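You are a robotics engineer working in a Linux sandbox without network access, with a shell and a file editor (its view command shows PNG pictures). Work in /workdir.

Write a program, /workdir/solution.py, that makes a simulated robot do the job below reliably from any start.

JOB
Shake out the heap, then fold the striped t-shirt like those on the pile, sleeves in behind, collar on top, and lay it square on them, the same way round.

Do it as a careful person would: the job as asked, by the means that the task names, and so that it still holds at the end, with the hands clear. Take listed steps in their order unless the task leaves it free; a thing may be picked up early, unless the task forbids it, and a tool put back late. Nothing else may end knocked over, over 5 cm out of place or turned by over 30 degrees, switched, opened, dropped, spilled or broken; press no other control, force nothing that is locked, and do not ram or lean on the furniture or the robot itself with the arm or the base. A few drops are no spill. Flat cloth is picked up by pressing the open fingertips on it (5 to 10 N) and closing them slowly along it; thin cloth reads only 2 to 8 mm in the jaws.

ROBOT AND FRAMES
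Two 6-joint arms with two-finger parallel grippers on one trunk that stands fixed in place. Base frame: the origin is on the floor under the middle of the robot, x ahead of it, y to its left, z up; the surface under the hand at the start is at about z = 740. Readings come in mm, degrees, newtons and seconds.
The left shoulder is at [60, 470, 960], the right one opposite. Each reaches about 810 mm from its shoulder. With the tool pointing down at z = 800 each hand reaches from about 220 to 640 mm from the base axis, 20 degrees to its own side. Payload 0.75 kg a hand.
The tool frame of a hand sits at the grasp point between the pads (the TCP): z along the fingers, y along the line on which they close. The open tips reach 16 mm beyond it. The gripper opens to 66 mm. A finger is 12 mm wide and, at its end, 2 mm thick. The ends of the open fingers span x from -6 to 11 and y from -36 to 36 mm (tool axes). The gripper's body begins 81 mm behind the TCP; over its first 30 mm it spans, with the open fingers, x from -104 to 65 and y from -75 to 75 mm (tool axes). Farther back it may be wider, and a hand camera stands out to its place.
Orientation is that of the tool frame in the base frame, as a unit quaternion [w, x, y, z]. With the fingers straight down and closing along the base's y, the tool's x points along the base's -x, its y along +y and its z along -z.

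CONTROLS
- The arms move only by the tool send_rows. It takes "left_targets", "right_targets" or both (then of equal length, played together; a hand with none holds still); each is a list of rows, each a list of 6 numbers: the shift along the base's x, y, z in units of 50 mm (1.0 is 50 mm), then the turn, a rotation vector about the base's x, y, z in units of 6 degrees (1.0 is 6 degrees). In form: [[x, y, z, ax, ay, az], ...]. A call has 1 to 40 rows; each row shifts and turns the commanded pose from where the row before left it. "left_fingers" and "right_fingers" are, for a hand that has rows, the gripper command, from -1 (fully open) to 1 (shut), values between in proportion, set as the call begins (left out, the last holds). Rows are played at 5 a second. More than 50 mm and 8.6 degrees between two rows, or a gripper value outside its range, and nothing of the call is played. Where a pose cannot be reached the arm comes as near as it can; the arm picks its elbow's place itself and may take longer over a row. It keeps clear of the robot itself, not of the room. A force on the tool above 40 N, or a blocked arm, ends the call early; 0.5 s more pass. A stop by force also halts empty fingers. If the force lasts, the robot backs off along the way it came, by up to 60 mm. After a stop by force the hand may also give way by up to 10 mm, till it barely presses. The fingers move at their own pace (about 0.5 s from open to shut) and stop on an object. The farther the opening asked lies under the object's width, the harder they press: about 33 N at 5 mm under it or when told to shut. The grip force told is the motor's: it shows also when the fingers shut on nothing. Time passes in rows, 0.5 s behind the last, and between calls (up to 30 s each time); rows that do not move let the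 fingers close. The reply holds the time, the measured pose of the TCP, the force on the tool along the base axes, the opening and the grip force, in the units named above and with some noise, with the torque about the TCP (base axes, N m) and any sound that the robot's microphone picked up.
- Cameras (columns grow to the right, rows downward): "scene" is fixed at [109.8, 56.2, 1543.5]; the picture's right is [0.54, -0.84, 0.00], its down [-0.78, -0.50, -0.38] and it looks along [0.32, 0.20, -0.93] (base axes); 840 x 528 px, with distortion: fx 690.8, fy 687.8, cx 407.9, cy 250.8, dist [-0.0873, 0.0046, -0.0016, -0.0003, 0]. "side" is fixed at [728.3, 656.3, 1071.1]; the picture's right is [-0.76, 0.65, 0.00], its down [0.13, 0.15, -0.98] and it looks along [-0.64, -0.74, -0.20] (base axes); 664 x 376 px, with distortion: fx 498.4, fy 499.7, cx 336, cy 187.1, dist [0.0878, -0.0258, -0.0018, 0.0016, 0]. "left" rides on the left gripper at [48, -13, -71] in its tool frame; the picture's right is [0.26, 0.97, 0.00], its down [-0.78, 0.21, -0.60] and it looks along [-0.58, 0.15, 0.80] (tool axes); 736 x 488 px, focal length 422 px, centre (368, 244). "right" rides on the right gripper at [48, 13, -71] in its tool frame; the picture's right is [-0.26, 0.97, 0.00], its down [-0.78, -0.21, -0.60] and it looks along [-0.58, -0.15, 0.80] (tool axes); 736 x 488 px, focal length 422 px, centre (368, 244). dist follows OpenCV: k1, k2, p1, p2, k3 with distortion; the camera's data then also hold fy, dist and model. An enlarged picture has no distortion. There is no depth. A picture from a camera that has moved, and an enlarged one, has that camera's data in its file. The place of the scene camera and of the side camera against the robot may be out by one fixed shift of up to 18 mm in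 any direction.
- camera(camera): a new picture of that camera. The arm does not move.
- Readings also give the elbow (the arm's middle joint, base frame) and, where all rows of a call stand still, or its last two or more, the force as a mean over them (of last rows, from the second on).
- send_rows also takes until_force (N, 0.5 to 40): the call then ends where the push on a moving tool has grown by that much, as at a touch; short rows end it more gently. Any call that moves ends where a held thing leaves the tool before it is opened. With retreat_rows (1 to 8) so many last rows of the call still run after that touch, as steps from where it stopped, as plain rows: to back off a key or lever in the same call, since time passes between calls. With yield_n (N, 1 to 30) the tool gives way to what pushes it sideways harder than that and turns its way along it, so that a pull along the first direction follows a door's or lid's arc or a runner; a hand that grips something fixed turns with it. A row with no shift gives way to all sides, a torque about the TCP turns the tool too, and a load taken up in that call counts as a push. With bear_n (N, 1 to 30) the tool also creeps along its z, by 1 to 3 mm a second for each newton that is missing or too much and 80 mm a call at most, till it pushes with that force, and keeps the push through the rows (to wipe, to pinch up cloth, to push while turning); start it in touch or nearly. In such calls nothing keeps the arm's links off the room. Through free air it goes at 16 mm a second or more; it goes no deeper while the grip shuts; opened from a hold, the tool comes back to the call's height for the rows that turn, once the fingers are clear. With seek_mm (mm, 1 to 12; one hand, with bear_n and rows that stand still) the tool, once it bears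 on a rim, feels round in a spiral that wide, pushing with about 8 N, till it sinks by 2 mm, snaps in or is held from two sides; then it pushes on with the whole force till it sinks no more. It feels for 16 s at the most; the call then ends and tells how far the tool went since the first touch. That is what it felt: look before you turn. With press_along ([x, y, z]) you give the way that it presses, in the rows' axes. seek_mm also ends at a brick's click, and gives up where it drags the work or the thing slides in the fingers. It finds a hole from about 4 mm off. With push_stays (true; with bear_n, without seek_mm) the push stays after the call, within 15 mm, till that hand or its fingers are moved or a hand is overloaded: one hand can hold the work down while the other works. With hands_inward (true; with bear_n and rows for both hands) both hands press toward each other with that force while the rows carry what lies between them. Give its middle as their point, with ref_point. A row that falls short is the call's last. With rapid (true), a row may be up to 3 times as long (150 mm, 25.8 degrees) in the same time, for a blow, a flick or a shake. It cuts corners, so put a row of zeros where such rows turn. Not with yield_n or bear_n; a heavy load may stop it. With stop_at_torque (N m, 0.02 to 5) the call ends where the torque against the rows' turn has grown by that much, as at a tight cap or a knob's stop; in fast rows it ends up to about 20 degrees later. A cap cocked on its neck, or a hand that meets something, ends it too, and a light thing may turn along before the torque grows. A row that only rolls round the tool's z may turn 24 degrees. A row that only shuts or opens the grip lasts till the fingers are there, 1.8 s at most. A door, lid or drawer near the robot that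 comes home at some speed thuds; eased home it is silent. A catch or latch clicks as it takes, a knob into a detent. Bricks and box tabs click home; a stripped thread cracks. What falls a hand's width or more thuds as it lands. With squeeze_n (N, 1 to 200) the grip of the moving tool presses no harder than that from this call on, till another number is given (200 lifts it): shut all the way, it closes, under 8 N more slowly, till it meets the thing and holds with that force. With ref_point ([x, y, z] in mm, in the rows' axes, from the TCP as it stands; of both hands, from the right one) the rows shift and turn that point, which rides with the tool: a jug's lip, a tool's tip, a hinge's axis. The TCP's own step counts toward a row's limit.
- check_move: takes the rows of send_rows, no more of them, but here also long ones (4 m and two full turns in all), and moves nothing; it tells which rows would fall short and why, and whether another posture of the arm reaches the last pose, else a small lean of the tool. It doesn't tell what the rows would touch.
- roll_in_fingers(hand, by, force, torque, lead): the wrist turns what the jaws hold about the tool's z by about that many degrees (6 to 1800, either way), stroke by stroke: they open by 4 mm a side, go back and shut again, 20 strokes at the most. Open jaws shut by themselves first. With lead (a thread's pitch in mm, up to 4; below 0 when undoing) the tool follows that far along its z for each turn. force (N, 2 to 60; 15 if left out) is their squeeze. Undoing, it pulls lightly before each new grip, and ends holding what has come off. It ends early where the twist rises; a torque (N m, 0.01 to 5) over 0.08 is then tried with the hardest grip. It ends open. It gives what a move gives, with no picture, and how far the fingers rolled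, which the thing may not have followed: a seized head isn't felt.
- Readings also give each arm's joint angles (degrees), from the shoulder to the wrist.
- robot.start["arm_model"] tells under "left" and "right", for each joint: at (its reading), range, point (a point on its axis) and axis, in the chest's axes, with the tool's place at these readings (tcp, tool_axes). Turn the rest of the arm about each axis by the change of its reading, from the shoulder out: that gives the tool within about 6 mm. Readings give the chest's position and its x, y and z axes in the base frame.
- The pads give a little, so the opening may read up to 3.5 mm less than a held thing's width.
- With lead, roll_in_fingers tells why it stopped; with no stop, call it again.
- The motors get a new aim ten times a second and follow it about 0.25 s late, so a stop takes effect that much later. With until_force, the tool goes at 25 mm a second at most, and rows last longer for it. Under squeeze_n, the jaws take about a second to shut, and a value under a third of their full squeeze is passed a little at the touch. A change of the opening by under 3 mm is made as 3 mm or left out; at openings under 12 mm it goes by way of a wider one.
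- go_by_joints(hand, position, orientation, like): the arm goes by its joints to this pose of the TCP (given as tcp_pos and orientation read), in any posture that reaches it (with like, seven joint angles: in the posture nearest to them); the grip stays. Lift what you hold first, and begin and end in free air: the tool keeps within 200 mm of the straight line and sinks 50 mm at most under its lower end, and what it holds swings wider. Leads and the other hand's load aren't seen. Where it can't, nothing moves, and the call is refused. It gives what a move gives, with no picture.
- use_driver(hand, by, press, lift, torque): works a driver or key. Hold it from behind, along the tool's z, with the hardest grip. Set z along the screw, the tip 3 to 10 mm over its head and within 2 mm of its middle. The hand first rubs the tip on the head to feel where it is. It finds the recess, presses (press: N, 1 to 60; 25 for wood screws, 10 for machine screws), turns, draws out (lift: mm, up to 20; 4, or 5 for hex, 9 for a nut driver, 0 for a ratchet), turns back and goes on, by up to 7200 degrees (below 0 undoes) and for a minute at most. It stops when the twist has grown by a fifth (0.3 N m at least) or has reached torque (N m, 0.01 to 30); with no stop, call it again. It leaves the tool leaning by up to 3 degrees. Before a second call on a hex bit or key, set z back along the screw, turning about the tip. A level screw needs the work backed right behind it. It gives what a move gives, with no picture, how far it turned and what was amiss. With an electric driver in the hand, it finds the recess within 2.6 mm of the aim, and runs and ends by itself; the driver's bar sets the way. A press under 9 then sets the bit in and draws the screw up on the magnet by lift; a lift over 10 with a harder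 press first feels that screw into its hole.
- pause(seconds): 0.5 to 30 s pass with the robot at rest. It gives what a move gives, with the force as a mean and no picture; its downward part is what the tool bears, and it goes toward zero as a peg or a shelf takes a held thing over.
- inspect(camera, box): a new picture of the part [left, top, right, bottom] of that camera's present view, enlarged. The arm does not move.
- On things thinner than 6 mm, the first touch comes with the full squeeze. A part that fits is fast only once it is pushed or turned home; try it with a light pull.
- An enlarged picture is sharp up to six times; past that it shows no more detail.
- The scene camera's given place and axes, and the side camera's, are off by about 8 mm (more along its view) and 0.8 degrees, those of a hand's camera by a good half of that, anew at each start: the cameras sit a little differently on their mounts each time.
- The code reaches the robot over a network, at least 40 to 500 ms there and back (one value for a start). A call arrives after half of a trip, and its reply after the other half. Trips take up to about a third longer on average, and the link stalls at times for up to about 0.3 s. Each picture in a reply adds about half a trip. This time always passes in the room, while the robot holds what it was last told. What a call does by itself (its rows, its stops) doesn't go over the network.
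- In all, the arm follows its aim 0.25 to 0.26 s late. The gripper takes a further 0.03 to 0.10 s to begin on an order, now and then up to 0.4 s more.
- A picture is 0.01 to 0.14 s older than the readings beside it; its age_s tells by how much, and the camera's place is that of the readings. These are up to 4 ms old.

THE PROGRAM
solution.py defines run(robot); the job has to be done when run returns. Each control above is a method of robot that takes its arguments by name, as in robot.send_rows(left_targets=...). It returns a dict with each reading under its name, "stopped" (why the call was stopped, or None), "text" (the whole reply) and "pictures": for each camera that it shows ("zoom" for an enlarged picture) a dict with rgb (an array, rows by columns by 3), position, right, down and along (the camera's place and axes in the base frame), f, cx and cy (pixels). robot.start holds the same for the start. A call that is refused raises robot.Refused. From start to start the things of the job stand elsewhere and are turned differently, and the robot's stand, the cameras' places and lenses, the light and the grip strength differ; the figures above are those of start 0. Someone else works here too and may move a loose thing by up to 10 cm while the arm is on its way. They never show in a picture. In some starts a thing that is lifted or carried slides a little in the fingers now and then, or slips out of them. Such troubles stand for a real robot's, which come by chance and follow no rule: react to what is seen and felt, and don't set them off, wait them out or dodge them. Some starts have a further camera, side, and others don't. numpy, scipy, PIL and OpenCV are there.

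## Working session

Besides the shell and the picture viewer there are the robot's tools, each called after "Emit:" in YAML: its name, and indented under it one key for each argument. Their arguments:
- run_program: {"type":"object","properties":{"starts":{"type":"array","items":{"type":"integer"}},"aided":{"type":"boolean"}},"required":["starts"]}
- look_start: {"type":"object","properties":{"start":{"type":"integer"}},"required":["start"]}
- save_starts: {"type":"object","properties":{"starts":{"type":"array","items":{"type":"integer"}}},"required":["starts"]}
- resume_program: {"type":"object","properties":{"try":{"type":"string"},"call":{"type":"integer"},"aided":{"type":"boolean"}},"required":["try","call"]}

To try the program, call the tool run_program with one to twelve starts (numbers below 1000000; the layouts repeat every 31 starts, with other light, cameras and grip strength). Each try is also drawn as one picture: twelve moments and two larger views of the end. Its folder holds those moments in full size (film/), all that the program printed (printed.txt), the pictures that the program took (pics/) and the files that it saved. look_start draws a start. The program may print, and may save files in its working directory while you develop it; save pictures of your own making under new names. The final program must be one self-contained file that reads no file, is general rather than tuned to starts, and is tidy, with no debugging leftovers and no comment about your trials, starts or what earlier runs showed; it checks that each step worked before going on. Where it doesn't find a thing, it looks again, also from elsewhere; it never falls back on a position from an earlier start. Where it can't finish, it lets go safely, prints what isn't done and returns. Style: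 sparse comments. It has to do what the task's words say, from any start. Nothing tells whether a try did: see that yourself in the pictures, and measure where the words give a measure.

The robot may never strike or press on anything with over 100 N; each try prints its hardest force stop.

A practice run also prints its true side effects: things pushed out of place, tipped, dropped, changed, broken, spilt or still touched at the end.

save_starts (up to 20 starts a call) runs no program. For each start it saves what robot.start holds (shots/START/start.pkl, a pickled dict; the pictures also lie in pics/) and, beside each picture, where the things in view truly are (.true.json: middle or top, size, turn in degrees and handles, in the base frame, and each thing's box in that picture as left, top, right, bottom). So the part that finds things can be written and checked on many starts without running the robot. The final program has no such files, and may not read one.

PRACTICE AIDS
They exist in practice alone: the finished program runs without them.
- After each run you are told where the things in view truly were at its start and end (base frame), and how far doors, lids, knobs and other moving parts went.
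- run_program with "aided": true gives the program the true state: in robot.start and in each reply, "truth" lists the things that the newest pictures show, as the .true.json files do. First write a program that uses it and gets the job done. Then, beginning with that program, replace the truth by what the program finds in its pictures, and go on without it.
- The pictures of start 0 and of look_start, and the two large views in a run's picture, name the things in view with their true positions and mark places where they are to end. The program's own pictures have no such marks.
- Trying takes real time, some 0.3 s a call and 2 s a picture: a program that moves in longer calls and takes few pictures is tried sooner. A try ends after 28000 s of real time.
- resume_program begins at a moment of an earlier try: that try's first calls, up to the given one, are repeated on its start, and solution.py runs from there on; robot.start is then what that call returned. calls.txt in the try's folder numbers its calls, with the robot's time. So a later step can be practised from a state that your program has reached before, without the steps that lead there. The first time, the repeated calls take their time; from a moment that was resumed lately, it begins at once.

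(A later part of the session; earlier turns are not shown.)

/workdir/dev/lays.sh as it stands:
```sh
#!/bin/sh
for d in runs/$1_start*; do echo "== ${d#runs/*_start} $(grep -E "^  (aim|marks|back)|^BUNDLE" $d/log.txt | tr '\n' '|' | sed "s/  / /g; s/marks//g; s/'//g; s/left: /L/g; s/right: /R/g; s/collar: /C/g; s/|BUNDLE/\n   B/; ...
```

```bash
cd /workdir; ls runs | tail -14; dev/lays.sh 030
```

```text
029_start176
029_start177
030_start178
030_start181
030_start182
030_start183
030_start184
030_start185
030_start187
030_start189
030_start190
030_start193
030_start197
030_start198
== 178  aim 0 0|  {L15, R-1, C31} end 102
   B (320,228 @-9.7) size [212. 197.] bare [0. 0.] [ 3. -0.] collar 71 55 fill 0.81|  [15. 1. 0.]|
== 181  aim 0 0|  {L-4, R-5} end 97
   B (323,220 @1.0) size [204. 185.] bare [0. 0.] [ 6. -0.] collar 63 11 fill 0.82|  [-14.  3.  0.]|
== 182  aim -18 0|  {L1, R-16, C-12} end 115| aim -17 8|  {L3, R-17, C-10} end 116
   B (414,217 @6.8) size [209. 204.] bare [-1. 0.] [-0. -0.] collar 76 -20 fill 0.86|  [ -7. -12.  0.]|
== 183  aim 0 0|  {L-15, R-3, C-10} end 93
   B (337,236 @0.2) size [210. 190.] bare [0. 0.] [-0. -0.] collar 58 -3 fill 0.82|  [-16. -17.  0.]|  [-7. 2. 0.]|
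== 184  aim 0 0|  {L1, R-2, C-13} end 124
   B (332,199 @3.4) size [226. 188.] bare [0. 0.] [-0. -0.] collar 97 28 fill 0.79|  [-25.  5.  0.]|  [-8. -2. 0.]|
== 185  aim 0 0|  {L-2, R-8, C13} end 122
   B (325,226 @-2.6) size [218. 187.] bare [0. 0.] [ 0. -0.] collar 78 23 fill 0.83|  [ 24. -12.  0.]|  [-2. 15. 0.]|
== 187  aim 0 0|  {L4, R13, C-1} end 112
   B (328,225 @-0.9) size [215. 190.] bare [0. 0.] [-0. -0.] collar 84 -24 fill 0.83|  [ 20. -15.  0.]|  [6. 9. 0.]|
== 189  aim 0 0|  {L-12, R-4, C-29} end 121
   B (327,210 @-7.0) size [227. 190.] bare [0. 0.] [-0. 2.] collar 106 -22 fill 0.87|  [ 13. -11.  0.]|
== 190 
== 193  aim 0 0|  {L0, R2, C-17} end 113
   B (338,223 @5.1) size [229. 194.] bare [0. 0.] [-0. -0.] collar 80 -11 fill 0.84|  [-7. 21. 0.]|  [-5. -3. 0.]|
== 197  aim 0 0|  {L-8, R-17, C4} end 127| aim 10 10|  {L-5, R-19, C10} end 131| aim 18 18|  {L1, R-18, C20} end 129
   B (320,249 @2.5) size [197. 193.] bare [-1. 0.] [-0. -0.] collar 68 36 fill 0.82|  [ 12. -14.  0.]|
== 198  aim 0 0|  {L7, R11, C22} end 115
   B (340,257 @-1.4) size [211. 200.] bare [0. 0.] [ 2. -0.] collar 94 39 fill 0.88|  [13. 10. 0.]|
```

```bash
cd /workdir; cut -c1-260 runs/030_start190/log.txt | head -60; cat dev/show2.py; cat dev/top.py
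```

```text
  pile None (388,485 @-16.2) None
heap t=4.2 real=7 l:[ 331.  560. 1079.] e[ 1. -0. -1.] F[-0. -1. -2.] w66.1 r:[ 328. -557. 1087.] e[-2.  3.  7.] F[-8.  4. -7.] w66.1
  ends {'left': array([352., 234., 740.]), 'right': array([506.,  40., 740.])} (np.float64(-254.0), np.float64(386.0)) 30304
  peek left [352. 234. 740.] [1. 2. 0.]
  peek right [506.  40. 740.] [ 5. 37.  0.]
!! t=10.9 real=20 l:[336. 250. 797.] e[-0.  1.  7.] F[ 2. -1.  5.] w66.1 r:[477.   3. 770.] e[ -3. -29.  39.] F[4. 1. 3.] w66.1
    ["right hand out of reach, approached as far as the arm can: row 2 (row 2: the arm can't take that pose from this posture; short by 7.0 mm and 7.0 degrees)"]
TROUBLE shake_out a move was cut short (out of reach)
heap t=23.9 real=39 l:[ 329.  560. 1078.] e[-1. -0. -2.] F[-2. -0. -1.] w45.1 r:[ 329. -560. 1077.] e[-1. -0. -3.] F[-6.  0. -4.] w45.1
  ends {'left': array([352., 234., 740.]), 'right': array([506.,  40., 740.])} (np.float64(-254.0), np.float64(386.0)) 30332
  peek left [352. 234. 740.] [1. 2. 0.]
  peek right [506.  40. 740.] [ 6. 44.  0.]
!! t=31.3 real=50 l:[336. 249. 791.] e[-0. -0.  1.] F[ 0.  1. -0.] w66.1 r:[485.  25. 757.] e[  3. -14.  27.] F[ 1. -1.  1.] w66.1
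    ['stopped in row 6 (right hand): the force on the tool passed its limit at 40 N (the readings are from after the stop); the commanded pose is now the measured one']
TROUBLE shake_out a move was cut short (stopped in row 6 (right hand): the force on the tool passed its limit at 40 N (the readings are from after the stop); the commanded pose is now the measured one)
!! t=36.1 real=55 l:[337. 248. 973.] e[ 0. -2. -7.] F[-0.  0. -8.] w45.1 r:[485.  26. 947.] e[  1.   1. -33.] F[ 2. -2. -8.] w45.1
    ["right hand out of reach, approached as far as the arm can: row 6 (row 6: the arm can't take that pose from this posture; short by 9.0 mm and 0.0 degrees)"]
heap t=45.2 real=69 l:[ 330.  559. 1079.] e[-0. -1. -1.] F[ 0. -1.  4.] w45.1 r:[ 330. -560. 1079.] e[-0.  0. -1.] F[-2.  2.  0.] w45.1
  ends {'left': array([352., 234., 740.]), 'right': array([506.,  40., 740.])} (np.float64(-254.0), np.float64(386.0)) 30336
  peek left [352. 234. 740.] [1. 2. 0.]
  peek right [506.  40. 740.] [ 8. 46.  0.]
!! t=52.5 real=80 l:[334. 252. 789.] e[-3.  2. -1.] F[ 3. -2.  0.] w66.1 r:[484.  22. 755.] e[  1. -20.  24.] F[ 1.  0. -2.] w65.5
    ['stopped in row 5 (right hand): the force on the tool passed its limit at 40 N (the readings are from after the stop); the commanded pose is now the measured one']
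TROUBLE shake_out a move was cut short (stopped in row 5 (right hand): the force on the tool passed its limit at 40 N (the readings are from after the stop); the commanded pose is now the measured one)
!! t=57.1 real=86 l:[335. 251. 969.] e[ -2.   1. -11.] F[-1. -0. -7.] w45.1 r:[484.  24. 911.] e[ -0.   1. -69.] F[ 0. -2. -9.] w44.4
    ["right hand out of reach, approached as far as the arm can: row 5 (row 5: the arm can't take that pose from this posture; short by 11.0 mm and 0.0 degrees)"]
  pile None (388,485 @-16.2) None
heap t=67.3 real=102 l:[ 329.  560. 1078.] e[-1.  0. -2.] F[-3. -0. -1.] w45.1 r:[ 330. -559. 1080.] e[-0.  1.  0.] F[2. 1. 6.] w44.4
  ends {'left': array([352., 234., 740.]), 'right': array([506.,  40., 740.])} (np.float64(-254.0), np.float64(386.0)) 30304
  peek left [352. 234. 740.] [1. 2. 0.]
  peek right [506.  40. 740.] [ 6. 44.  0.]
!! t=74.9 real=112 l:[337. 250. 789.] e[ 0.  1. -1.] F[-1. -0. -1.] w66.1 r:[491.  38. 779.] e[ 9. -1. 48.] F[ 0.  0. -1.] w65.5
    ['stopped in row 6 (right hand): the force on the tool passed its limit at 40 N (the readings are from after the stop); the commanded pose is now the measured one']
TROUBLE shake_out a move was cut short (stopped in row 6 (right hand): the force on the tool passed its limit at 40 N (the readings are from after the stop); the commanded pose is now the measured one)
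!! t=85.8 real=125 l:[ 330.  559. 1079.] e[ 0. -1. -1.] F[ 0. -1.  4.] w45.1 r:[ 429. -202. 1025.] e[ 99. 358. -55.] F[10.  9.  1.] w44.4
    ['right hand out of reach, approached as far as the arm can: row 7 (row 7: joint 4 at its end (1 is at the shoulder); short by 32.0 mm and 5.0 degrees)']
heap t=91.0 real=133 l:[ 330.  560. 1078.] e[-0. -0. -2.] F[-1. -1.  2.] w45.1 r:[ 332. -560. 1069.] e[  2.   0. -11.] F[ 2.  0. -7.] w44.4
  ends {'left': array([352., 234., 740.]), 'right': array([506.,  40., 740.])} (np.float64(-254.0), np.float64(386.0)) 30312
  peek left [352. 234. 740.] [1. 2. 0.]
  peek right [506.  40. 740.] [ 8. 46.  0.]
!! t=98.3 real=143 l:[337. 251. 790.] e[ 0.  2. -0.] F[-0.  0.  1.] w66.1 r:[485.  27. 757.] e[  2. -15.  27.] F[-0.  0. -1.] w65.5
    ['stopped in row 6 (right hand): the force on the tool passed its limit at 40 N (the readings are from after the stop); the commanded pose is now the measured one']
TROUBLE shake_out a move was cut short (stopped in row 6 (right hand): the force on the tool passed its limit at 40 N (the readings are from after the stop); the commanded pose is now the measured one)
!! t=103.2 real=149 l:[339. 250. 969.] e[  3.   1. -11.] F[-0. -0. -7.] w45.1 r:[486.  28. 944.] e[  1.   1. -36.] F[ 1. -3. -8.] w44.4
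    ["right hand out of reach, approached as far as the arm can: row 6 (row 6: the arm can't take that pose from this posture; short by 12.0 mm and 0.0 degrees)"]
heap t=112.0 real=161 l:[ 330.  559. 1077.] e[ 0. -1. -3.] F[2. 0. 3.] w45.1 r:[ 329. -559. 1080.] e[-1.  1.  0.] F[ 1. -0.  6.] w44.4
  ends {'left': array([352., 234., 740.]), 'right': array([506.,  40., 740.])} (np.float64(-254.0), np.float64(386.0)) 30332
  peek left [352. 234. 740.] [1. 2. 0.]
  peek right [506.  40. 740.] [ 8. 47.  0.]
!! t=119.2 real=171 l:[337. 250. 789.] e[ 0.  1. -1.] F[-0.  0. -0.] w66.1 r:[485.  20. 755.] e[  1. -23.  24.] F[ 0. -0. -2.] w65.1
    ['stopped in row 5 (right hand): the force on the tool passed its limit at 40 N (the readings are from after the stop); the commanded pose is now the measured one']
TROUBLE shake_out a move was cut short (stopped in row 5 (right hand): the force on the tool passed its limit at 40 N (the readings are from after the stop); the commanded pose is now the measured one)
!! t=124.1 real=177 l:[338. 249. 972.] e[ 2. -0. -8.] F[-0. -1. -7.] w45.1 r:[483.  21. 908.] e[ -2.   1. -72.] F[ 3.  1. -8.] w45.1
    ["right hand out of reach, approached as far as the arm can: row 5 (row 5: the arm can't take that pose from this posture; short by 14.0 mm and 1.0 degrees)"]
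  pile None (388,485 @-16.2) None
heap t=134.1 real=191 l:[ 330.  559. 1078.] e[-0. -1. -2.] F[ 2. -0.  3.] w45.1 r:[ 329. -559. 1080.] e[-1.  1.  0.] F[1. 1. 6.] w45.1
  ends {'left': array([352., 234., 740.]), 'right': array([506.,  40., 740.])} (np.float64(-254.0), np.float64(386.0)) 30316
  peek left [352. 234. 740.] [1. 2. 0.]
  peek right [506.  40. 740.] [ 6. 42.  0.]
!! t=141.3 real=201 l:[337. 251. 791.] e[1. 1. 1.] F[-2.  1.  0.] w66.1 r:[482.  16. 755.] e[  1. -22.  24.] F[ 0.  1. -1.] w65.5
"""show2.py run starts tags: scene picture nearest before each log tag, rectified and shift-corrected via calls order."""
import sys,glob,json,cv2,numpy as np,os,re
run,starts,tags=sys.argv[1],sys.argv[2].split(','),sys.argv[3].split(','); per=int(sys.argv[4]) if len(sys.argv)>4 else 1; SC=float(os.environ.get('SC',0.42))
def proj(p,X):
    d=X-p['position']; x=d@p['right']/(d@p['along']); y=d@p['down']/(d@p['along'])
    k=p.get('dist',np.zeros(5)); r2=x*x+y*y; f=1+k[0]*r2+k[1]*r2*r2
    return np.stack([(x*f+2*k[2]*x*y+k[3]*(r2+2*x*x))*p['f']+p['cx'],(y*f+k[2]*(r2+2*y*y)+2*k[3]*x*y)*p.get('fy',p['f'])+p['cy']],-1)
WIN={'heap':(260,-260,745),'first':(260,-260,745),'second':(230,-230,745),'half':(230,-230,745),'strip':(140,-140,750),'crossed':(150,-150,755),'moved':(150,-150,755),'again':(370,60,830),'far':(150,-150,755),'over':(150,-150,755),'placed':(370,60,830),'bundle':(370,60,830),'rolled1':(370,60,830),'rolled2':(370,60,830),'end':(620,260,830)}
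rows=[]
for s in starts:
    d=f'runs/{run}_start{s}'; calls=[l.split() for l in open(d+'/calls.txt') if re.match(r'\s*\d+ ',l)]; T=dict(zip([f for f in sorted(glob.glob(d+'/pics/*.png')) if '/000_' not in f],[float(c[1]) for c in calls if c[3]=='camera']))
    L=open(d+'/log.txt').read().split('\n'); ims=[]
    for tag in tags:
        tag,_,cam=tag.partition(':'); cam=cam or 'scene'; y0,y1,z=WIN[tag]; h=int(520*SC); w=int((y0-y1)*SC); x0,x1=690,170
        if z>800: w=int(h*(y0-y1)/350); x0,x1=530,180
        if z==755: w=int(h*300/370); x0,x1=580,210
        if cam!='scene': w=h
        ts=[float(re.search(r't=([\d.]+)',l).group(1)) for l in L if l.startswith(tag+' ')]
        fs=[f for f in sorted(glob.glob(d+f'/pics/*_{cam}.png')) if ts and 0<=T.get(f,-9)-ts[-1]+.01<3]
        if not fs: ims.append(np.zeros((h,w,3),'u1')); continue
        f=fs[0]; im=cv2.imread(f); p={k:np.array(v) for k,v in json.load(open(f[:-4]+'.json')).items()}
        if cam=='scene':
            X,Y=np.meshgrid(np.linspace(x0,x1,h),np.linspace(y0,y1,w),indexing='ij'); uv=proj(p,np.stack([X,Y,X*0+z],-1)).astype('f4'); im=cv2.remap(im,uv[...,0],uv[...,1],cv2.INTER_AREA)
        else:
            hsv=cv2.cvtColor(im,cv2.COLOR_BGR2HSV); m=cv2.erode(((hsv[...,0]>85)&(hsv[...,0]<115)&(hsv[...,1]>60)&(hsv[...,2]>50)).astype('u1'),np.ones((3,3)))
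            y,x=np.nonzero(m); im=cv2.resize(cv2.getRectSubPix(im,(260,260),(float(np.median(x)),float(np.median(y))) if len(x) else (300,200)),(w,h),interpolation=cv2.INTER_AREA)
        im=np.clip(im*(215/max(1,np.percentile(im,97))),0,255).astype('u1')
        if not ims: cv2.putText(im,s,(2,14),0,0.5,(0,0,0),3);cv2.putText(im,s,(2,14),0,0.5,(255,255,255),1)
        ims.append(im)
    rows.append(np.pad(np.hstack(ims),((0,2),(0,4),(0,0))))
while len(rows)%per: rows.append(rows[0]*0)
cv2.imwrite('view/m.jpg',np.vstack([np.hstack(rows[i:i+per]) for i in range(0,len(rows),per)]),[cv2.IMWRITE_JPEG_QUALITY,88])
"""top.py run: the left hand's picture of the bundle from above, rectified (1.25 mm a pixel), with the pile-sized box."""
import sys,glob,json,cv2,numpy as np,os,re
W=os.getcwd(); os.chdir('/tmp'); exec(open(W+'/dev/core.py').read()+open(W+'/dev/vision.py').read()); os.chdir(W)
def nums(s): return np.array([float(x) for x in re.findall(r'-?\d+\.?\d*',s)])
tiles=[]
for run in sys.argv[1].split(','):
  for d in sorted(glob.glob(f'runs/{run}_*')):
    calls=[l.split() for l in open(d+'/calls.txt') if re.match(r'\s*\d+ ',l)]
    T=dict(zip([f for f in sorted(glob.glob(d+'/pics/*.png')) if '/000_' not in f],[float(c[1]) for c in calls if c[3]=='camera']))
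    L=open(d+'/log.txt').read().split('\n'); B=[l for l in L if l.startswith('BUNDLE')]
    if not B: continue
    t=float(re.search(r't=([\d.]+)',[l for l in L if l.startswith('bundle ')][0]).group(1)); f=[f for f in sorted(glob.glob(d+'/pics/*_left.png')) if T.get(f,-9)>t][0]
    p={k:np.array(v) for k,v in json.load(open(f[:-4]+'.json')).items()}; p['rgb']=cv2.imread(f)[...,::-1]
    n=nums(B[0]); v=View(p,826); m=v.largest(v.shirt,'s'); loc=Frame((0,0),n[2]).local(SPOTS[m]); c=(loc.min(0)+loc.max(0))/2; pile=Frame(Frame((0,0),n[2])(*c),n[2])
    A,Bb=np.meshgrid(np.arange(165,-165,-1.25),np.arange(150,-150,-1.25),indexing='ij'); X=pile.origin+A[...,None]*pile.ahead+Bb[...,None]*pile.left; X[...,2]=826
    u,w,_=project(p,X); im=cv2.remap(cv2.imread(f),u.astype('f4'),w.astype('f4'),cv2.INTER_LINEAR); im=np.clip(im*(215/max(1,np.percentile(im,97))),0,255).astype('u1')
    g=(((X[...,1]+620)/2).astype('f4'),((X[...,0]-176)/2).astype('f4'))
    for mk,col in ((m,(0,255,255)),(v.red,(255,0,255))): cv2.drawContours(im,cv2.findContours(cv2.remap(mk.astype('u1'),*g,cv2.INTER_NEAREST),cv2.RETR_LIST,cv2.CHAIN_APPROX_NONE)[0],-1,col,1)
    cv2.rectangle(im,(44,40),(196,224),(0,255,0),1); cv2.putText(im,d[5:].replace('_start',' '),(2,12),0,0.45,(0,0,0),1); tiles.append(im)
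while len(tiles)%6: tiles.append(tiles[0]*0)
cv2.imwrite('view/m.jpg',np.vstack([np.hstack(tiles[i:i+6]) for i in range(0,len(tiles),6)]),[cv2.IMWRITE_JPEG_QUALITY,90])
```

```bash
cd /workdir; ls runs/030_start190/pics | head -12; python3 - <<'E'
import cv2,glob,numpy as np
fs=sorted(glob.glob('runs/030_start190/pics/*.png'))
fs=[f for f in fs if '/000_' not in f][:4]
print(fs)
ims=[cv2.resize(cv2.imread(f),(600,380)) for f in fs[1:4]]
cv2.imwrite('view/m.jpg',np.hstack(ims))
E
```

```text
000_left.json
000_left.png
000_right.json
000_right.png
000_scene.json
000_scene.png
000_side.json
000_side.png
002_scene.json
002_scene.png
004_scene.json
004_scene.png
['runs/030_start190/pics/002_scene.png', 'runs/030_start190/pics/004_scene.png', 'runs/030_start190/pics/006_left.png', 'runs/030_start190/pics/007_right.png']
```

View /workdir/view/m.jpg

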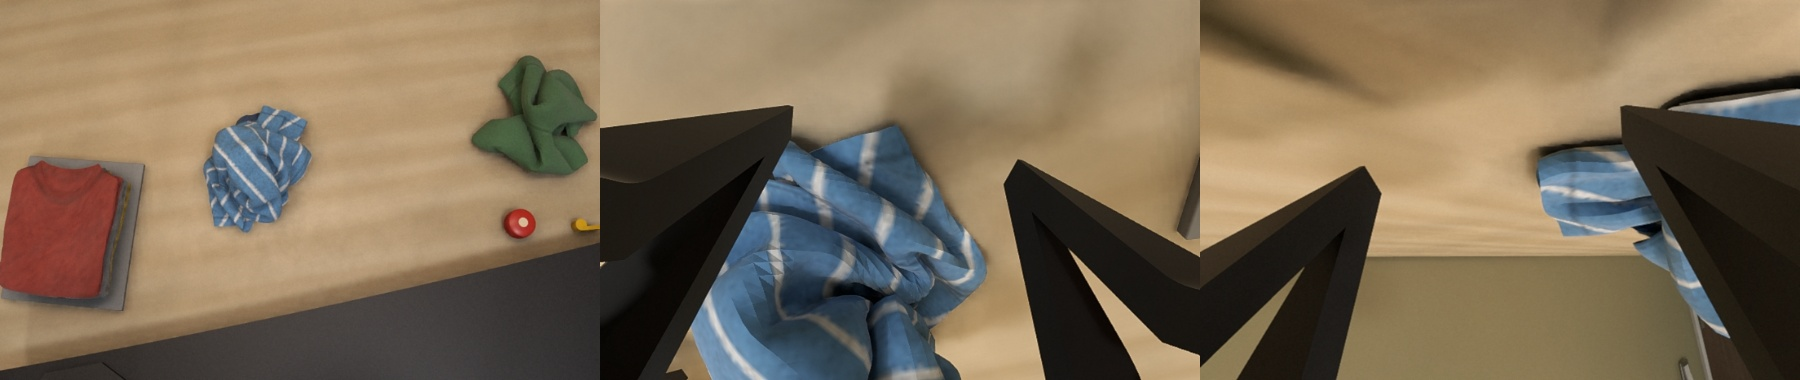

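```bash
cd /workdir; SC=0.5 python3 dev/show2.py 030 178,189,198,197,193,184,185,187 second,strip,placed,bundle 2; for s in 178 189 198 197 193 184 185 187; do echo == $s; grep -E "outline|^shut" runs/030_start$s/log.txt | cut -c1-200 | tail -7; done
```

```text
== 178
shut t=48.2 real=506 l:[273. 178. 743.] e[ 0. -3. 10.] F[-4.  2. 15.] w3.7 r:[262. -92. 743.] e[-2. -2. 10.] F[-4. -9.  6.] w3.2
  outline (656,-20 @-2.3) hem 218.0 last 624.0 [160. 162. 159. 193. 161.] [-158. -159. -161. -218. -155.]
shut t=74.3 real=742 l:[606.  55. 746.] e[ 1. -5. 13.] F[-19.  14.  12.] w2.5 r:[279.  74. 743.] e[ 0. -1. 10.] F[-1. -2.  7.] w3.0
shut t=95.7 real=954 l:[275. -87. 743.] e[ 3. -2. 10.] F[-0.  5. 11.] w6.4 r:[601. -95. 747.] e[ 2.  1. 14.] F[-12. -11.   8.] w2.1
  outline (646,-15 @-2.9) hem 216.0 last 614.0 [93. 91. 84. 78. 78.] [-100.  -93.  -80.  -84.  -83.]
  outline (646,-15 @-2.9) hem 216.0 last 614.0 [93. 91. 84. 78. 78.] [-100.  -93.  -81.  -84.  -83.]
shut t=156.8 real=1230 l:[425.  45. 745.] e[ 2. -5. 12.] F[-7.  5. 17.] w8.1 r:[418. -58. 744.] e[ 0. -0. 11.] F[-3. -2.  6.] w5.3
== 189
shut t=80.0 real=454 l:[268. 115. 743.] e[ 2. -7. 10.] F[-3.  3. 23.] w3.0 r:[ 280. -142.  743.] e[-0.  3. 10.] F[-5. -7. 15.] w3.7
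  outline (630,-11 @-0.3) hem 214.0 last 604.0 [154. 156. 155. 203. 165.] [-138. -156. -157. -209. -163.]
shut t=110.2 real=735 l:[591.  61. 743.] e[ 2. -6. 10.] F[-2. -0. 13.] w3.0 r:[267.  72. 744.] e[ 3.  1. 11.] F[-1. -4. 12.] w5.5
shut t=133.1 real=935 l:[266. -94. 744.] e[ 3. -6. 11.] F[ 2. -6. 16.] w7.8 r:[591. -88. 745.] e[ 2.  1. 12.] F[-4. -5. 10.] w3.3
  outline (630,-11 @-0.6) hem 214.0 last 604.0 [86. 89. 86. 79. 71.] [-84. -89. -86. -80. -67.]
  outline (628,-11 @-0.6) hem 214.0 last 596.0 [88. 89. 86. 79. 71.] [-84. -89. -86. -82. -69.]
shut t=175.9 real=1213 l:[404.  39. 745.] e[ 1. -7. 12.] F[-10.   9.  17.] w7.0 r:[402. -59. 746.] e[ 1.  3. 13.] F[-1.  0. 12.] w8.5
== 198
shut t=63.3 real=484 l:[290. 163. 741.] e[ 1. -4.  8.] F[-5.  8. 20.] w5.1 r:[ 279. -102.  741.] e[1. 1. 8.] F[-4. -5. 10.] w4.5
  outline (650,4 @-0.5) hem 218.0 last 624.0 [158. 161. 164. 212. 161.] [-164. -161. -162. -198. -181.]
shut t=89.1 real=715 l:[607.  83. 741.] e[4. 1. 8.] F[-14.  11.  12.] w3.2 r:[273.  88. 741.] e[3. 2. 8.] F[ 3.  9. 10.] w2.2
shut t=111.1 real=945 l:[270. -73. 742.] e[2. 0. 9.] F[-6. 14. 14.] w3.8 r:[605. -74. 747.] e[ 4. -0. 14.] F[-9. -6. 11.] w2.6
  outline (660,13 @-1.2) hem 238.0 last 628.0 [86. 98. 94. 88. 83.] [-108.  -96.  -82.  -92.  -93.]
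  outline (660,13 @-1.2) hem 238.0 last 628.0 [86. 98. 94. 88. 83.] [-108.  -96.  -82.  -92.  -93.]
shut t=152.5 real=1196 l:[441.  70. 741.] e[ 5. -2.  8.] F[-6.  8. 13.] w6.7 r:[434. -33. 744.] e[ 1.  3. 11.] F[-5. -5. 10.] w7.7
== 197
  outline (641,0 @-4.8) hem 218.0 last 480.0 [147. 153. 155. 197.  nan] [-160. -165. -165. -124.   nan]
shut t=74.8 real=744 l:[610.  81. 749.] e[ 4. -1. 16.] F[-1.  3. 15.] w4.2 r:[274. 112. 746.] e[ 2.  1. 13.] F[ 1. -1.  8.] w4.5
shut t=97.2 real=935 l:[260. -48. 742.] e[1. 0. 9.] F[-1.  6. 13.] w8.0 r:[592. -73. 748.] e[-2.  1. 15.] F[-3. -3.  9.] w2.1
  outline (641,10 @-4.7) hem 218.0 last 512.0 [75. 84. 78. 77. nan] [-100.  -89.  -87. -100.   nan]
  outline (641,11 @-4.7) hem 218.0 last 512.0 [75. 84. 78. 77. nan] [-100.  -91.  -87. -100.   nan]
shut t=147.3 real=1208 l:[425.  80. 741.] e[ 5. -3.  8.] F[-1.  2. 14.] w4.5 r:[410. -25. 745.] e[-1. -1. 12.] F[-8. -8.  7.] w5.1
shut t=152.9 real=1298 l:[427.  79. 741.] e[ 7. -4. 12.] F[ 9. -7. 19.] w4.3 r:[410. -25. 745.] e[-1. -0. 12.] F[-6. -5.  7.] w5.1
== 193
  outline (640,6 @1.9) hem 214.0 last 612.0 [156. 159. 158. 214. 167.] [-156. -161. -164. -193. -163.]
shut t=101.3 real=699 l:[603.  81. 745.] e[ 7. -1. 12.] F[-8.  8. 14.] w4.6 r:[263.  75. 744.] e[ 1.  2. 11.] F[ 0. -0. 11.] w5.3
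shut t=120.0 real=902 l:[268. -87. 737.] e[ 2. -1.  4.] F[-0.  4. 12.] w1.9 r:[606. -71. 751.] e[ 5.  3. 18.] F[-13.  -9.  13.] w2.7
  outline (638,14 @2.8) hem 220.0 last 610.0 [76. 80. 85. 81. 90.] [-80. -79. -77. -83. -93.]
  outline (638,14 @2.8) hem 220.0 last 610.0 [76. 80. 85. 81. 90.] [-80. -79. -77. -83. -93.]
shut t=167.7 real=1145 l:[415.  55. 739.] e[ 6. -2.  6.] F[-3.  5. 12.] w6.3 r:[417. -51. 745.] e[ 3.  0. 12.] F[-6. -6. 10.] w4.9
shut t=173.6 real=1221 l:[415.  55. 739.] e[ 6. -2.  6.] F[-2.  4. 13.] w6.1 r:[419. -48. 745.] e[ 4.  3. 16.] F[-3. -1. 13.] w4.0
== 184
shut t=65.3 real=451 l:[265. 109. 738.] e[ 1. -0.  5.] F[-4.  7. 15.] w4.2 r:[ 279. -133.  743.] e[-1.  3. 10.] F[-4. -4. 17.] w4.4
  outline (637,-4 @1.8) hem 214.0 last 516.0 [152. 159. 160. 219. -61.] [-139. -159. -162. -193. -167.]
shut t=95.3 real=742 l:[600.  71. 746.] e[ 6. -1. 13.] F[-9.  9. 13.] w3.9 r:[262.  63. 744.] e[ 1. -1. 11.] F[ 1.  1. 14.] w5.2
shut t=116.5 real=958 l:[270. -96. 739.] e[ 3. -0.  6.] F[-4. 16. 10.] w3.4 r:[596. -83. 742.] e[-2.  1.  9.] F[-2. -1. 11.] w3.0
  outline (631,-10 @1.3) hem 208.0 last 542.0 [ 88.  88.  86.  84. -27.] [-84. -88. -84. -80. -76.]
  outline (631,-10 @1.3) hem 208.0 last 542.0 [ 90.  88.  88.  84. -27.] [-84. -88. -84. -80. -76.]
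shut t=156.9 real=1203 l:[406.  39. 739.] e[2. 0. 6.] F[-2.  4. 12.] w7.3 r:[407. -65. 750.] e[ 1.  5. 17.] F[-7. -4. 17.] w7.6
== 185
  outline (650,-16 @-2.2) hem 214.0 last 620.0 [164. 166. 163. 208. 165.] [-162. -163. -165. -204. -183.]
shut t=73.6 real=733 l:[607.  59. 751.] e[ 2. -5. 18.] F[-4.  2. 15.] w4.7 r:[272.  76. 740.] e[-1. -3.  7.] F[ 4. 13.  6.] w2.0
shut t=96.3 real=967 l:[268. -84. 749.] e[ 2. -3. 16.] F[-1.  2. 14.] w4.7 r:[597. -95. 745.] e[-2. -3. 12.] F[-2. -1.  6.] w2.0
  outline (654,-12 @-1.3) hem 232.0 last 622.0 [87. 81. 77. 91. 80.] [-88. -80. -78. -84. -88.]
  outline (654,-12 @-1.2) hem 232.0 last 622.0 [87. 81. 77. 93. 80.] [-88. -80. -78. -84. -90.]
  outline (654,-12 @-1.2) hem 232.0 last 622.0 [87. 81. 77. 93. 80.] [-88. -80. -78. -84. -88.]
shut t=167.2 real=1287 l:[432.  42. 746.] e[ 3. -5. 13.] F[-2.  1. 18.] w6.2 r:[429. -56. 743.] e[ 2.  6. 10.] F[-3. -2. 15.] w6.6
== 187
shut t=67.2 real=490 l:[279. 152. 743.] e[ 2. -6. 10.] F[-3.  2. 22.] w3.5 r:[280. -93. 742.] e[-2. -0.  9.] F[-2. -3. 11.] w3.8
  outline (642,3 @2.6) hem 212.0 last 610.0 [156. 160. 159. 213. 166.] [-161. -159. -161. -187. -170.]
shut t=98.3 real=807 l:[601.  74. 746.] e[ 4. -5. 13.] F[-11.   8.  16.] w3.8 r:[262.  65. 741.] e[ 1. -1.  8.] F[ 2.  7. 11.] w3.5
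shut t=120.7 real=1053 l:[271. -97. 744.] e[ 3. -3. 11.] F[  3. -10.  14.] w6.7 r:[608. -77. 752.] e[ 3. -0. 19.] F[-8. -7. 14.] w2.2
  outline (636,5 @1.6) hem 214.69999999999993 last 604.6999999999999 [83. 86. 89. 83. 85.] [-78. -88. -87. -85. -87.]
  outline (636,5 @1.6) hem 214.0 last 604.0 [83. 86. 90. 85. 85.] [-78. -88. -87. -85. -87.]
shut t=160.3 real=1215 l:[410.  47. 745.] e[ 1. -6. 12.] F[-10.   9.  16.] w6.4 r:[415. -56. 746.] e[ 3. -1. 13.] F[-4. -4. 11.] w7.0
```

View /workdir/view/m.jpg

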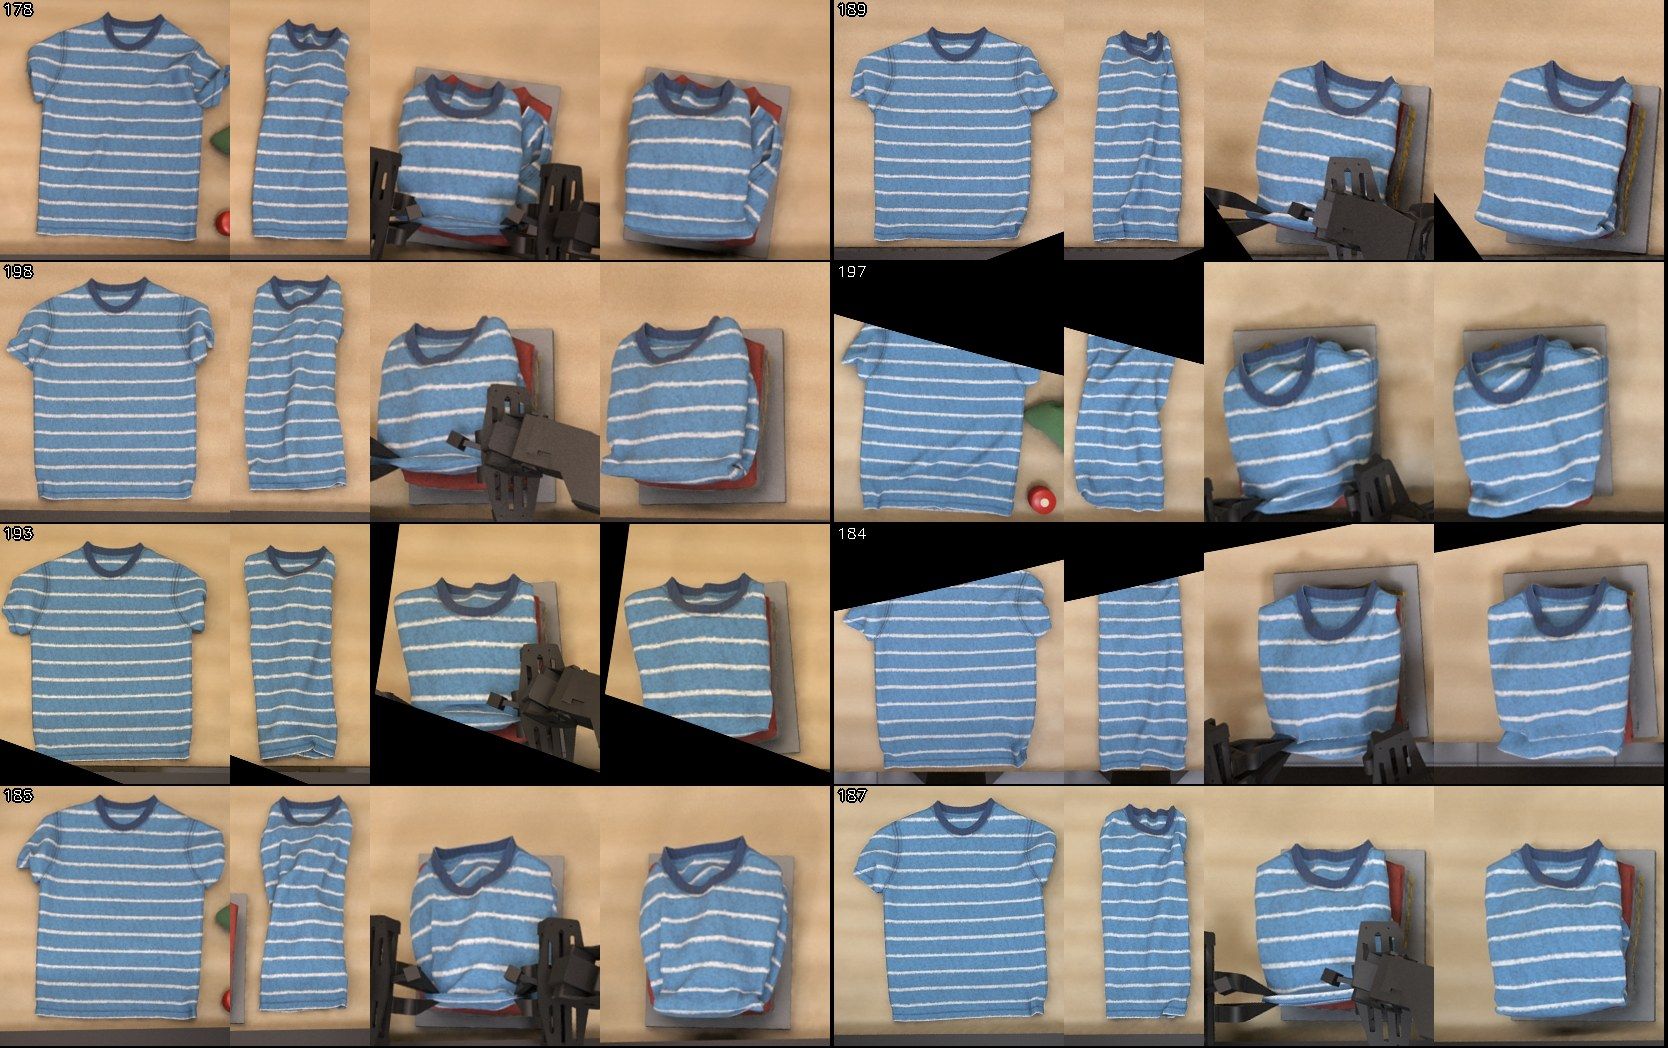

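```bash
cd /workdir; ls runs/030_start189 runs/030_start189/film; cat runs/030_start189/printed.txt | head; tail -5 runs/030_start189/calls.txt; ls runs/029_start170 ; cat dev/lie.py; cat dev/wid.py | head -40
```

```text
runs/030_start189:
calls.txt
film
film.png
log.txt
pics
printed.txt
solution.py

runs/030_start189/film:
00_0s.png
01_24s.png
02_37s.png
03_54s.png
04_74s.png
05_93s.png
06_110s.png
07_133s.png
08_147s.png
09_176s.png
10_202s.png
11_245s.png
100 237.4 s send_rows
101 238.2 s go_by_joints
102 241.6 s send_rows
103 241.7 s camera
104 245.1 s send_rows
import sys,glob,json,cv2,numpy as np,os,re
W=os.getcwd(); os.chdir('/tmp'); exec(open(W+'/dev/core.py').read()+open(W+'/dev/vision.py').read()); os.chdir(W)
runs=sys.argv[1].split(','); tag=sys.argv[2]; tiles=[]
def nums(s): return np.array([float(x) for x in re.findall(r'-?\d+\.?\d*',s)])
for run in runs:
  for d in sorted(glob.glob(f'runs/{run}_*')):
    calls=[l.split() for l in open(d+'/calls.txt') if re.match(r'\s*\d+ ',l)]
    T=dict(zip([f for f in sorted(glob.glob(d+'/pics/*.png')) if '/000_' not in f],[float(c[1]) for c in calls if c[3]=='camera']))
    L=open(d+'/log.txt').read().split('\n'); ks=[i for i,l in enumerate(L) if l.startswith(tag+' ')]
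    for k in ks[:1 if run=='026' else 3]:
        t=float(re.search(r't=([\d.]+)',L[k]).group(1)); f=[f for f in sorted(glob.glob(d+'/pics/*_scene.png')) if 0<=T.get(f,-9)-t+.01<3]
        if not f: continue
        f=f[0]; p={k_:np.array(v) for k_,v in json.load(open(f[:-4]+'.json')).items()}; p['rgb']=cv2.imread(f)[...,::-1]
        shift=nums([l for l in L if l.startswith('  shift')][-1]); pl=[l for l in L[:k] if l.startswith('  pile')][-1]
        pile=nums(re.search(r'\(([^)]*@[^)]*)\)',pl).group(1)); pile=Frame(pile,pile[2],PILE_TOP)
        c=[nums(x) for x in re.findall(r'\[([^\]]*)\]',next(l for l in L[k:] if l.startswith('    hem')))]
        tr=re.search(r'\(\[(.*)\], (.*)\)',pl); tp=Frame(nums(tr.group(1)),float(tr.group(2))) if tr else pile
        v=View(p,PILE_TOP+18,shift); m=v.largest(v.shirt,'s',3000); pts=SPOTS[m]
        st=np.arange(30,90,8); sides=edges(pts,pile,st)
        seen=np.array([[v.shows(pile(x,y),5) if y==y else False for y in both+(10,-10)] for x,both in zip(st,sides)])
        S=np.where(seen,sides,np.nan)
        navy=morph(m&(v.light<-0.55)&(v.tint[...,0]<0.42)&(v.tint[...,1]>0.6),cv2.MORPH_OPEN,5); 
        loc=pile.local(SPOTS[navy]); loc=loc[loc[:,0]>20]
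        cl=np.percentile(loc[:,1],[2,98]) if len(loc)>30 else np.array([np.nan]*2)
        print('%-13s'%d[5:],'L %4.0f R %4.0f'%(np.nanpercentile(S[:,0],75),np.nanpercentile(S[:,1],25)),seen.sum(0),'collar %4.0f w%4.0f n%4d'%(cl.mean(),cl[1]-cl[0],len(loc)),'end %4.0f'%pile.local(pts)[:,0].max(),'| true neck',tp.local(c[4]),'hem',tp.local(c[0])[1].round(),tp.local(c[1])[1].round())
        A,B=np.meshgrid(np.arange(150,-140,-1.5),np.arange(140,-140,-1.5),indexing='ij'); X=pile.origin+A[...,None]*pile.ahead+B[...,None]*pile.left
        u,w,_=project(p,np.dstack([X[...,:2]-shift,X[...,0]*0+829])); im=cv2.remap(cv2.imread(f),u.astype('f4'),w.astype('f4'),cv2.INTER_LINEAR)
        im=np.clip(im*(215/max(1,np.percentile(im,97))),0,255).astype('u1')
        g=(((X[...,1]+620)/2).astype('f4'),((X[...,0]-176)/2).astype('f4')); nv=cv2.remap(navy.astype('u1'),*g,cv2.INTER_NEAREST)
        cv2.drawContours(im,cv2.findContours(nv,cv2.RETR_LIST,cv2.CHAIN_APPROX_NONE)[0],-1,(0,255,255),1)
        cv2.rectangle(im,(30,24),(156,176),(0,255,0),1); cv2.putText(im,d[5:].replace('_start',' '),(2,12),0,0.45,(0,0,0),1); tiles.append(im)
while len(tiles)%8: tiles.append(tiles[0]*0)
cv2.imwrite('view/m.jpg',np.vstack([np.hstack(tiles[i:i+8]) for i in range(0,len(tiles),8)]),[cv2.IMWRITE_JPEG_QUALITY,90])
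import sys,glob,re,numpy as np
sys.argv,runs=sys.argv[:1],sys.argv[1:]
exec(open('dev/tab.py').read().split('for run in')[0])
def nn(s): return np.array([float(x) for x in re.findall(r'-?\d+\.?\d*|nan',s)])
for run in runs:
  for d in sorted(glob.glob(f'runs/{run}_*')):
    try: L=open(d+'/log.txt').read().split('\n')
    except: continue
    B=[l for l in L if l.startswith('BUNDLE')]; O=[l for l in L if l.startswith('  outline')]
    if not B: continue
    ev=lambda l:[nn(x) for x in re.findall(r'\[([^\]]*)\]',l)]
    l,r=ev(O[-1]); y=nn(B[0].split(' y ')[1])[:2]; x=nn(B[0].split(' x ')[1])[:2]
    S=states(L); up=[s for s in S if s[0]=='up'][0]; sh=[s for s in S if s[0]=='shut']; k=S.index(up); g=[s for s in S[:k] if s[0]=='shut'][-1]
    i=max(i for i,l_ in enumerate(L) if l_.startswith('second ')); l0,r0=ev([l_ for l_ in L[:i] if l_.startswith('  outline')][-1])
    W=[float(l_.split()[1]) for l_ in L if l_.startswith('  wide')]
    print('%-13s'%d[5:],'flat',(l0-r0),'wide',np.array(W),'strip',(l-r),'grip',g[3],'bundle w %.0f len %.0f'%(y[1]-y[0],x[1]-x[0]),B[0][-4:])ls: cannot access 'runs/029_start170': No such file or directory
```

```bash
cd /workdir; for d in runs/030_*; do echo $d $(stat -c %y $d/solution.py | cut -c12-19) $(stat -c %y $d/log.txt| cut -c12-19) $(grep -oE "t=[0-9.]+ real=[0-9]+" $d/log.txt | tail -1); done; grep -E "^[a-z!]+ t=" runs/030_start189/log.txt | cut -c1-32; ls runs | cut -c1-3 | uniq -c | tail -12
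```

```text
runs/030_start178 14:12:59 14:38:06 t=212.0 real=1506
runs/030_start181 14:13:49 14:50:34 t=285.9 real=2204
runs/030_start182 14:13:52 14:47:32 t=246.2 real=2018
runs/030_start183 14:13:50 14:47:27 t=270.4 real=2016
runs/030_start184 14:12:59 14:39:21 t=247.4 real=1581
runs/030_start185 14:13:00 14:41:20 t=247.3 real=1699
runs/030_start187 14:13:51 14:41:16 t=238.4 real=1643
runs/030_start189 14:13:52 14:39:42 t=245.1 real=1550
runs/030_start190 14:12:59 14:17:21 t=192.1 real=261
runs/030_start193 14:13:49 14:40:51 t=254.1 real=1621
runs/030_start197 14:12:58 14:49:20 t=220.8 real=2181
runs/030_start198 14:12:59 14:36:54 t=195.8 real=1434
pushed t=17.6 real=24 l:[473. 30
pushed t=33.7 real=47 l:[460. 34
heap t=41.2 real=59 l:[ 332.  55
press t=48.0 real=85 l:[397. -53
shut t=53.6 real=175 l:[392. -56
laid t=63.8 real=312 l:[528. 206
first t=69.1 real=349 l:[ 332.  
press t=74.4 real=366 l:[266. 12
shut t=80.0 real=454 l:[268. 115
laid t=93.3 real=611 l:[233. 133
second t=98.5 real=640 l:[ 328. 
press t=104.6 real=657 l:[593.  
shut t=110.2 real=735 l:[591.  6
under t=114.9 real=799 l:[586.  
half t=121.8 real=849 l:[ 332.  
press t=127.3 real=868 l:[266. -
shut t=133.1 real=935 l:[266. -9
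under t=137.7 real=1035 l:[263. 
half t=144.6 real=1082 l:[ 328. 
strip t=145.5 real=1085 l:[ 328.
pushed t=158.2 real=1101 l:[345.
press t=170.3 real=1123 l:[405. 
shut t=175.9 real=1213 l:[404.  
up t=178.7 real=1253 l:[ 454.   
over t=181.1 real=1281 l:[ 444. 
placed t=184.0 real=1323 l:[243.
bundle t=191.2 real=1372 l:[ 328
pushed t=206.9 real=1425 l:[358.
pushed t=218.6 real=1462 l:[345.
pushed t=233.1 real=1528 l:[433.
end t=245.1 real=1550 l:[ 332.  
     12 019
      1 020
      1 021
     12 022
     12 023
     12 024
      6 025
     12 026
     12 027
      1 028
     12 029
     12 030
```

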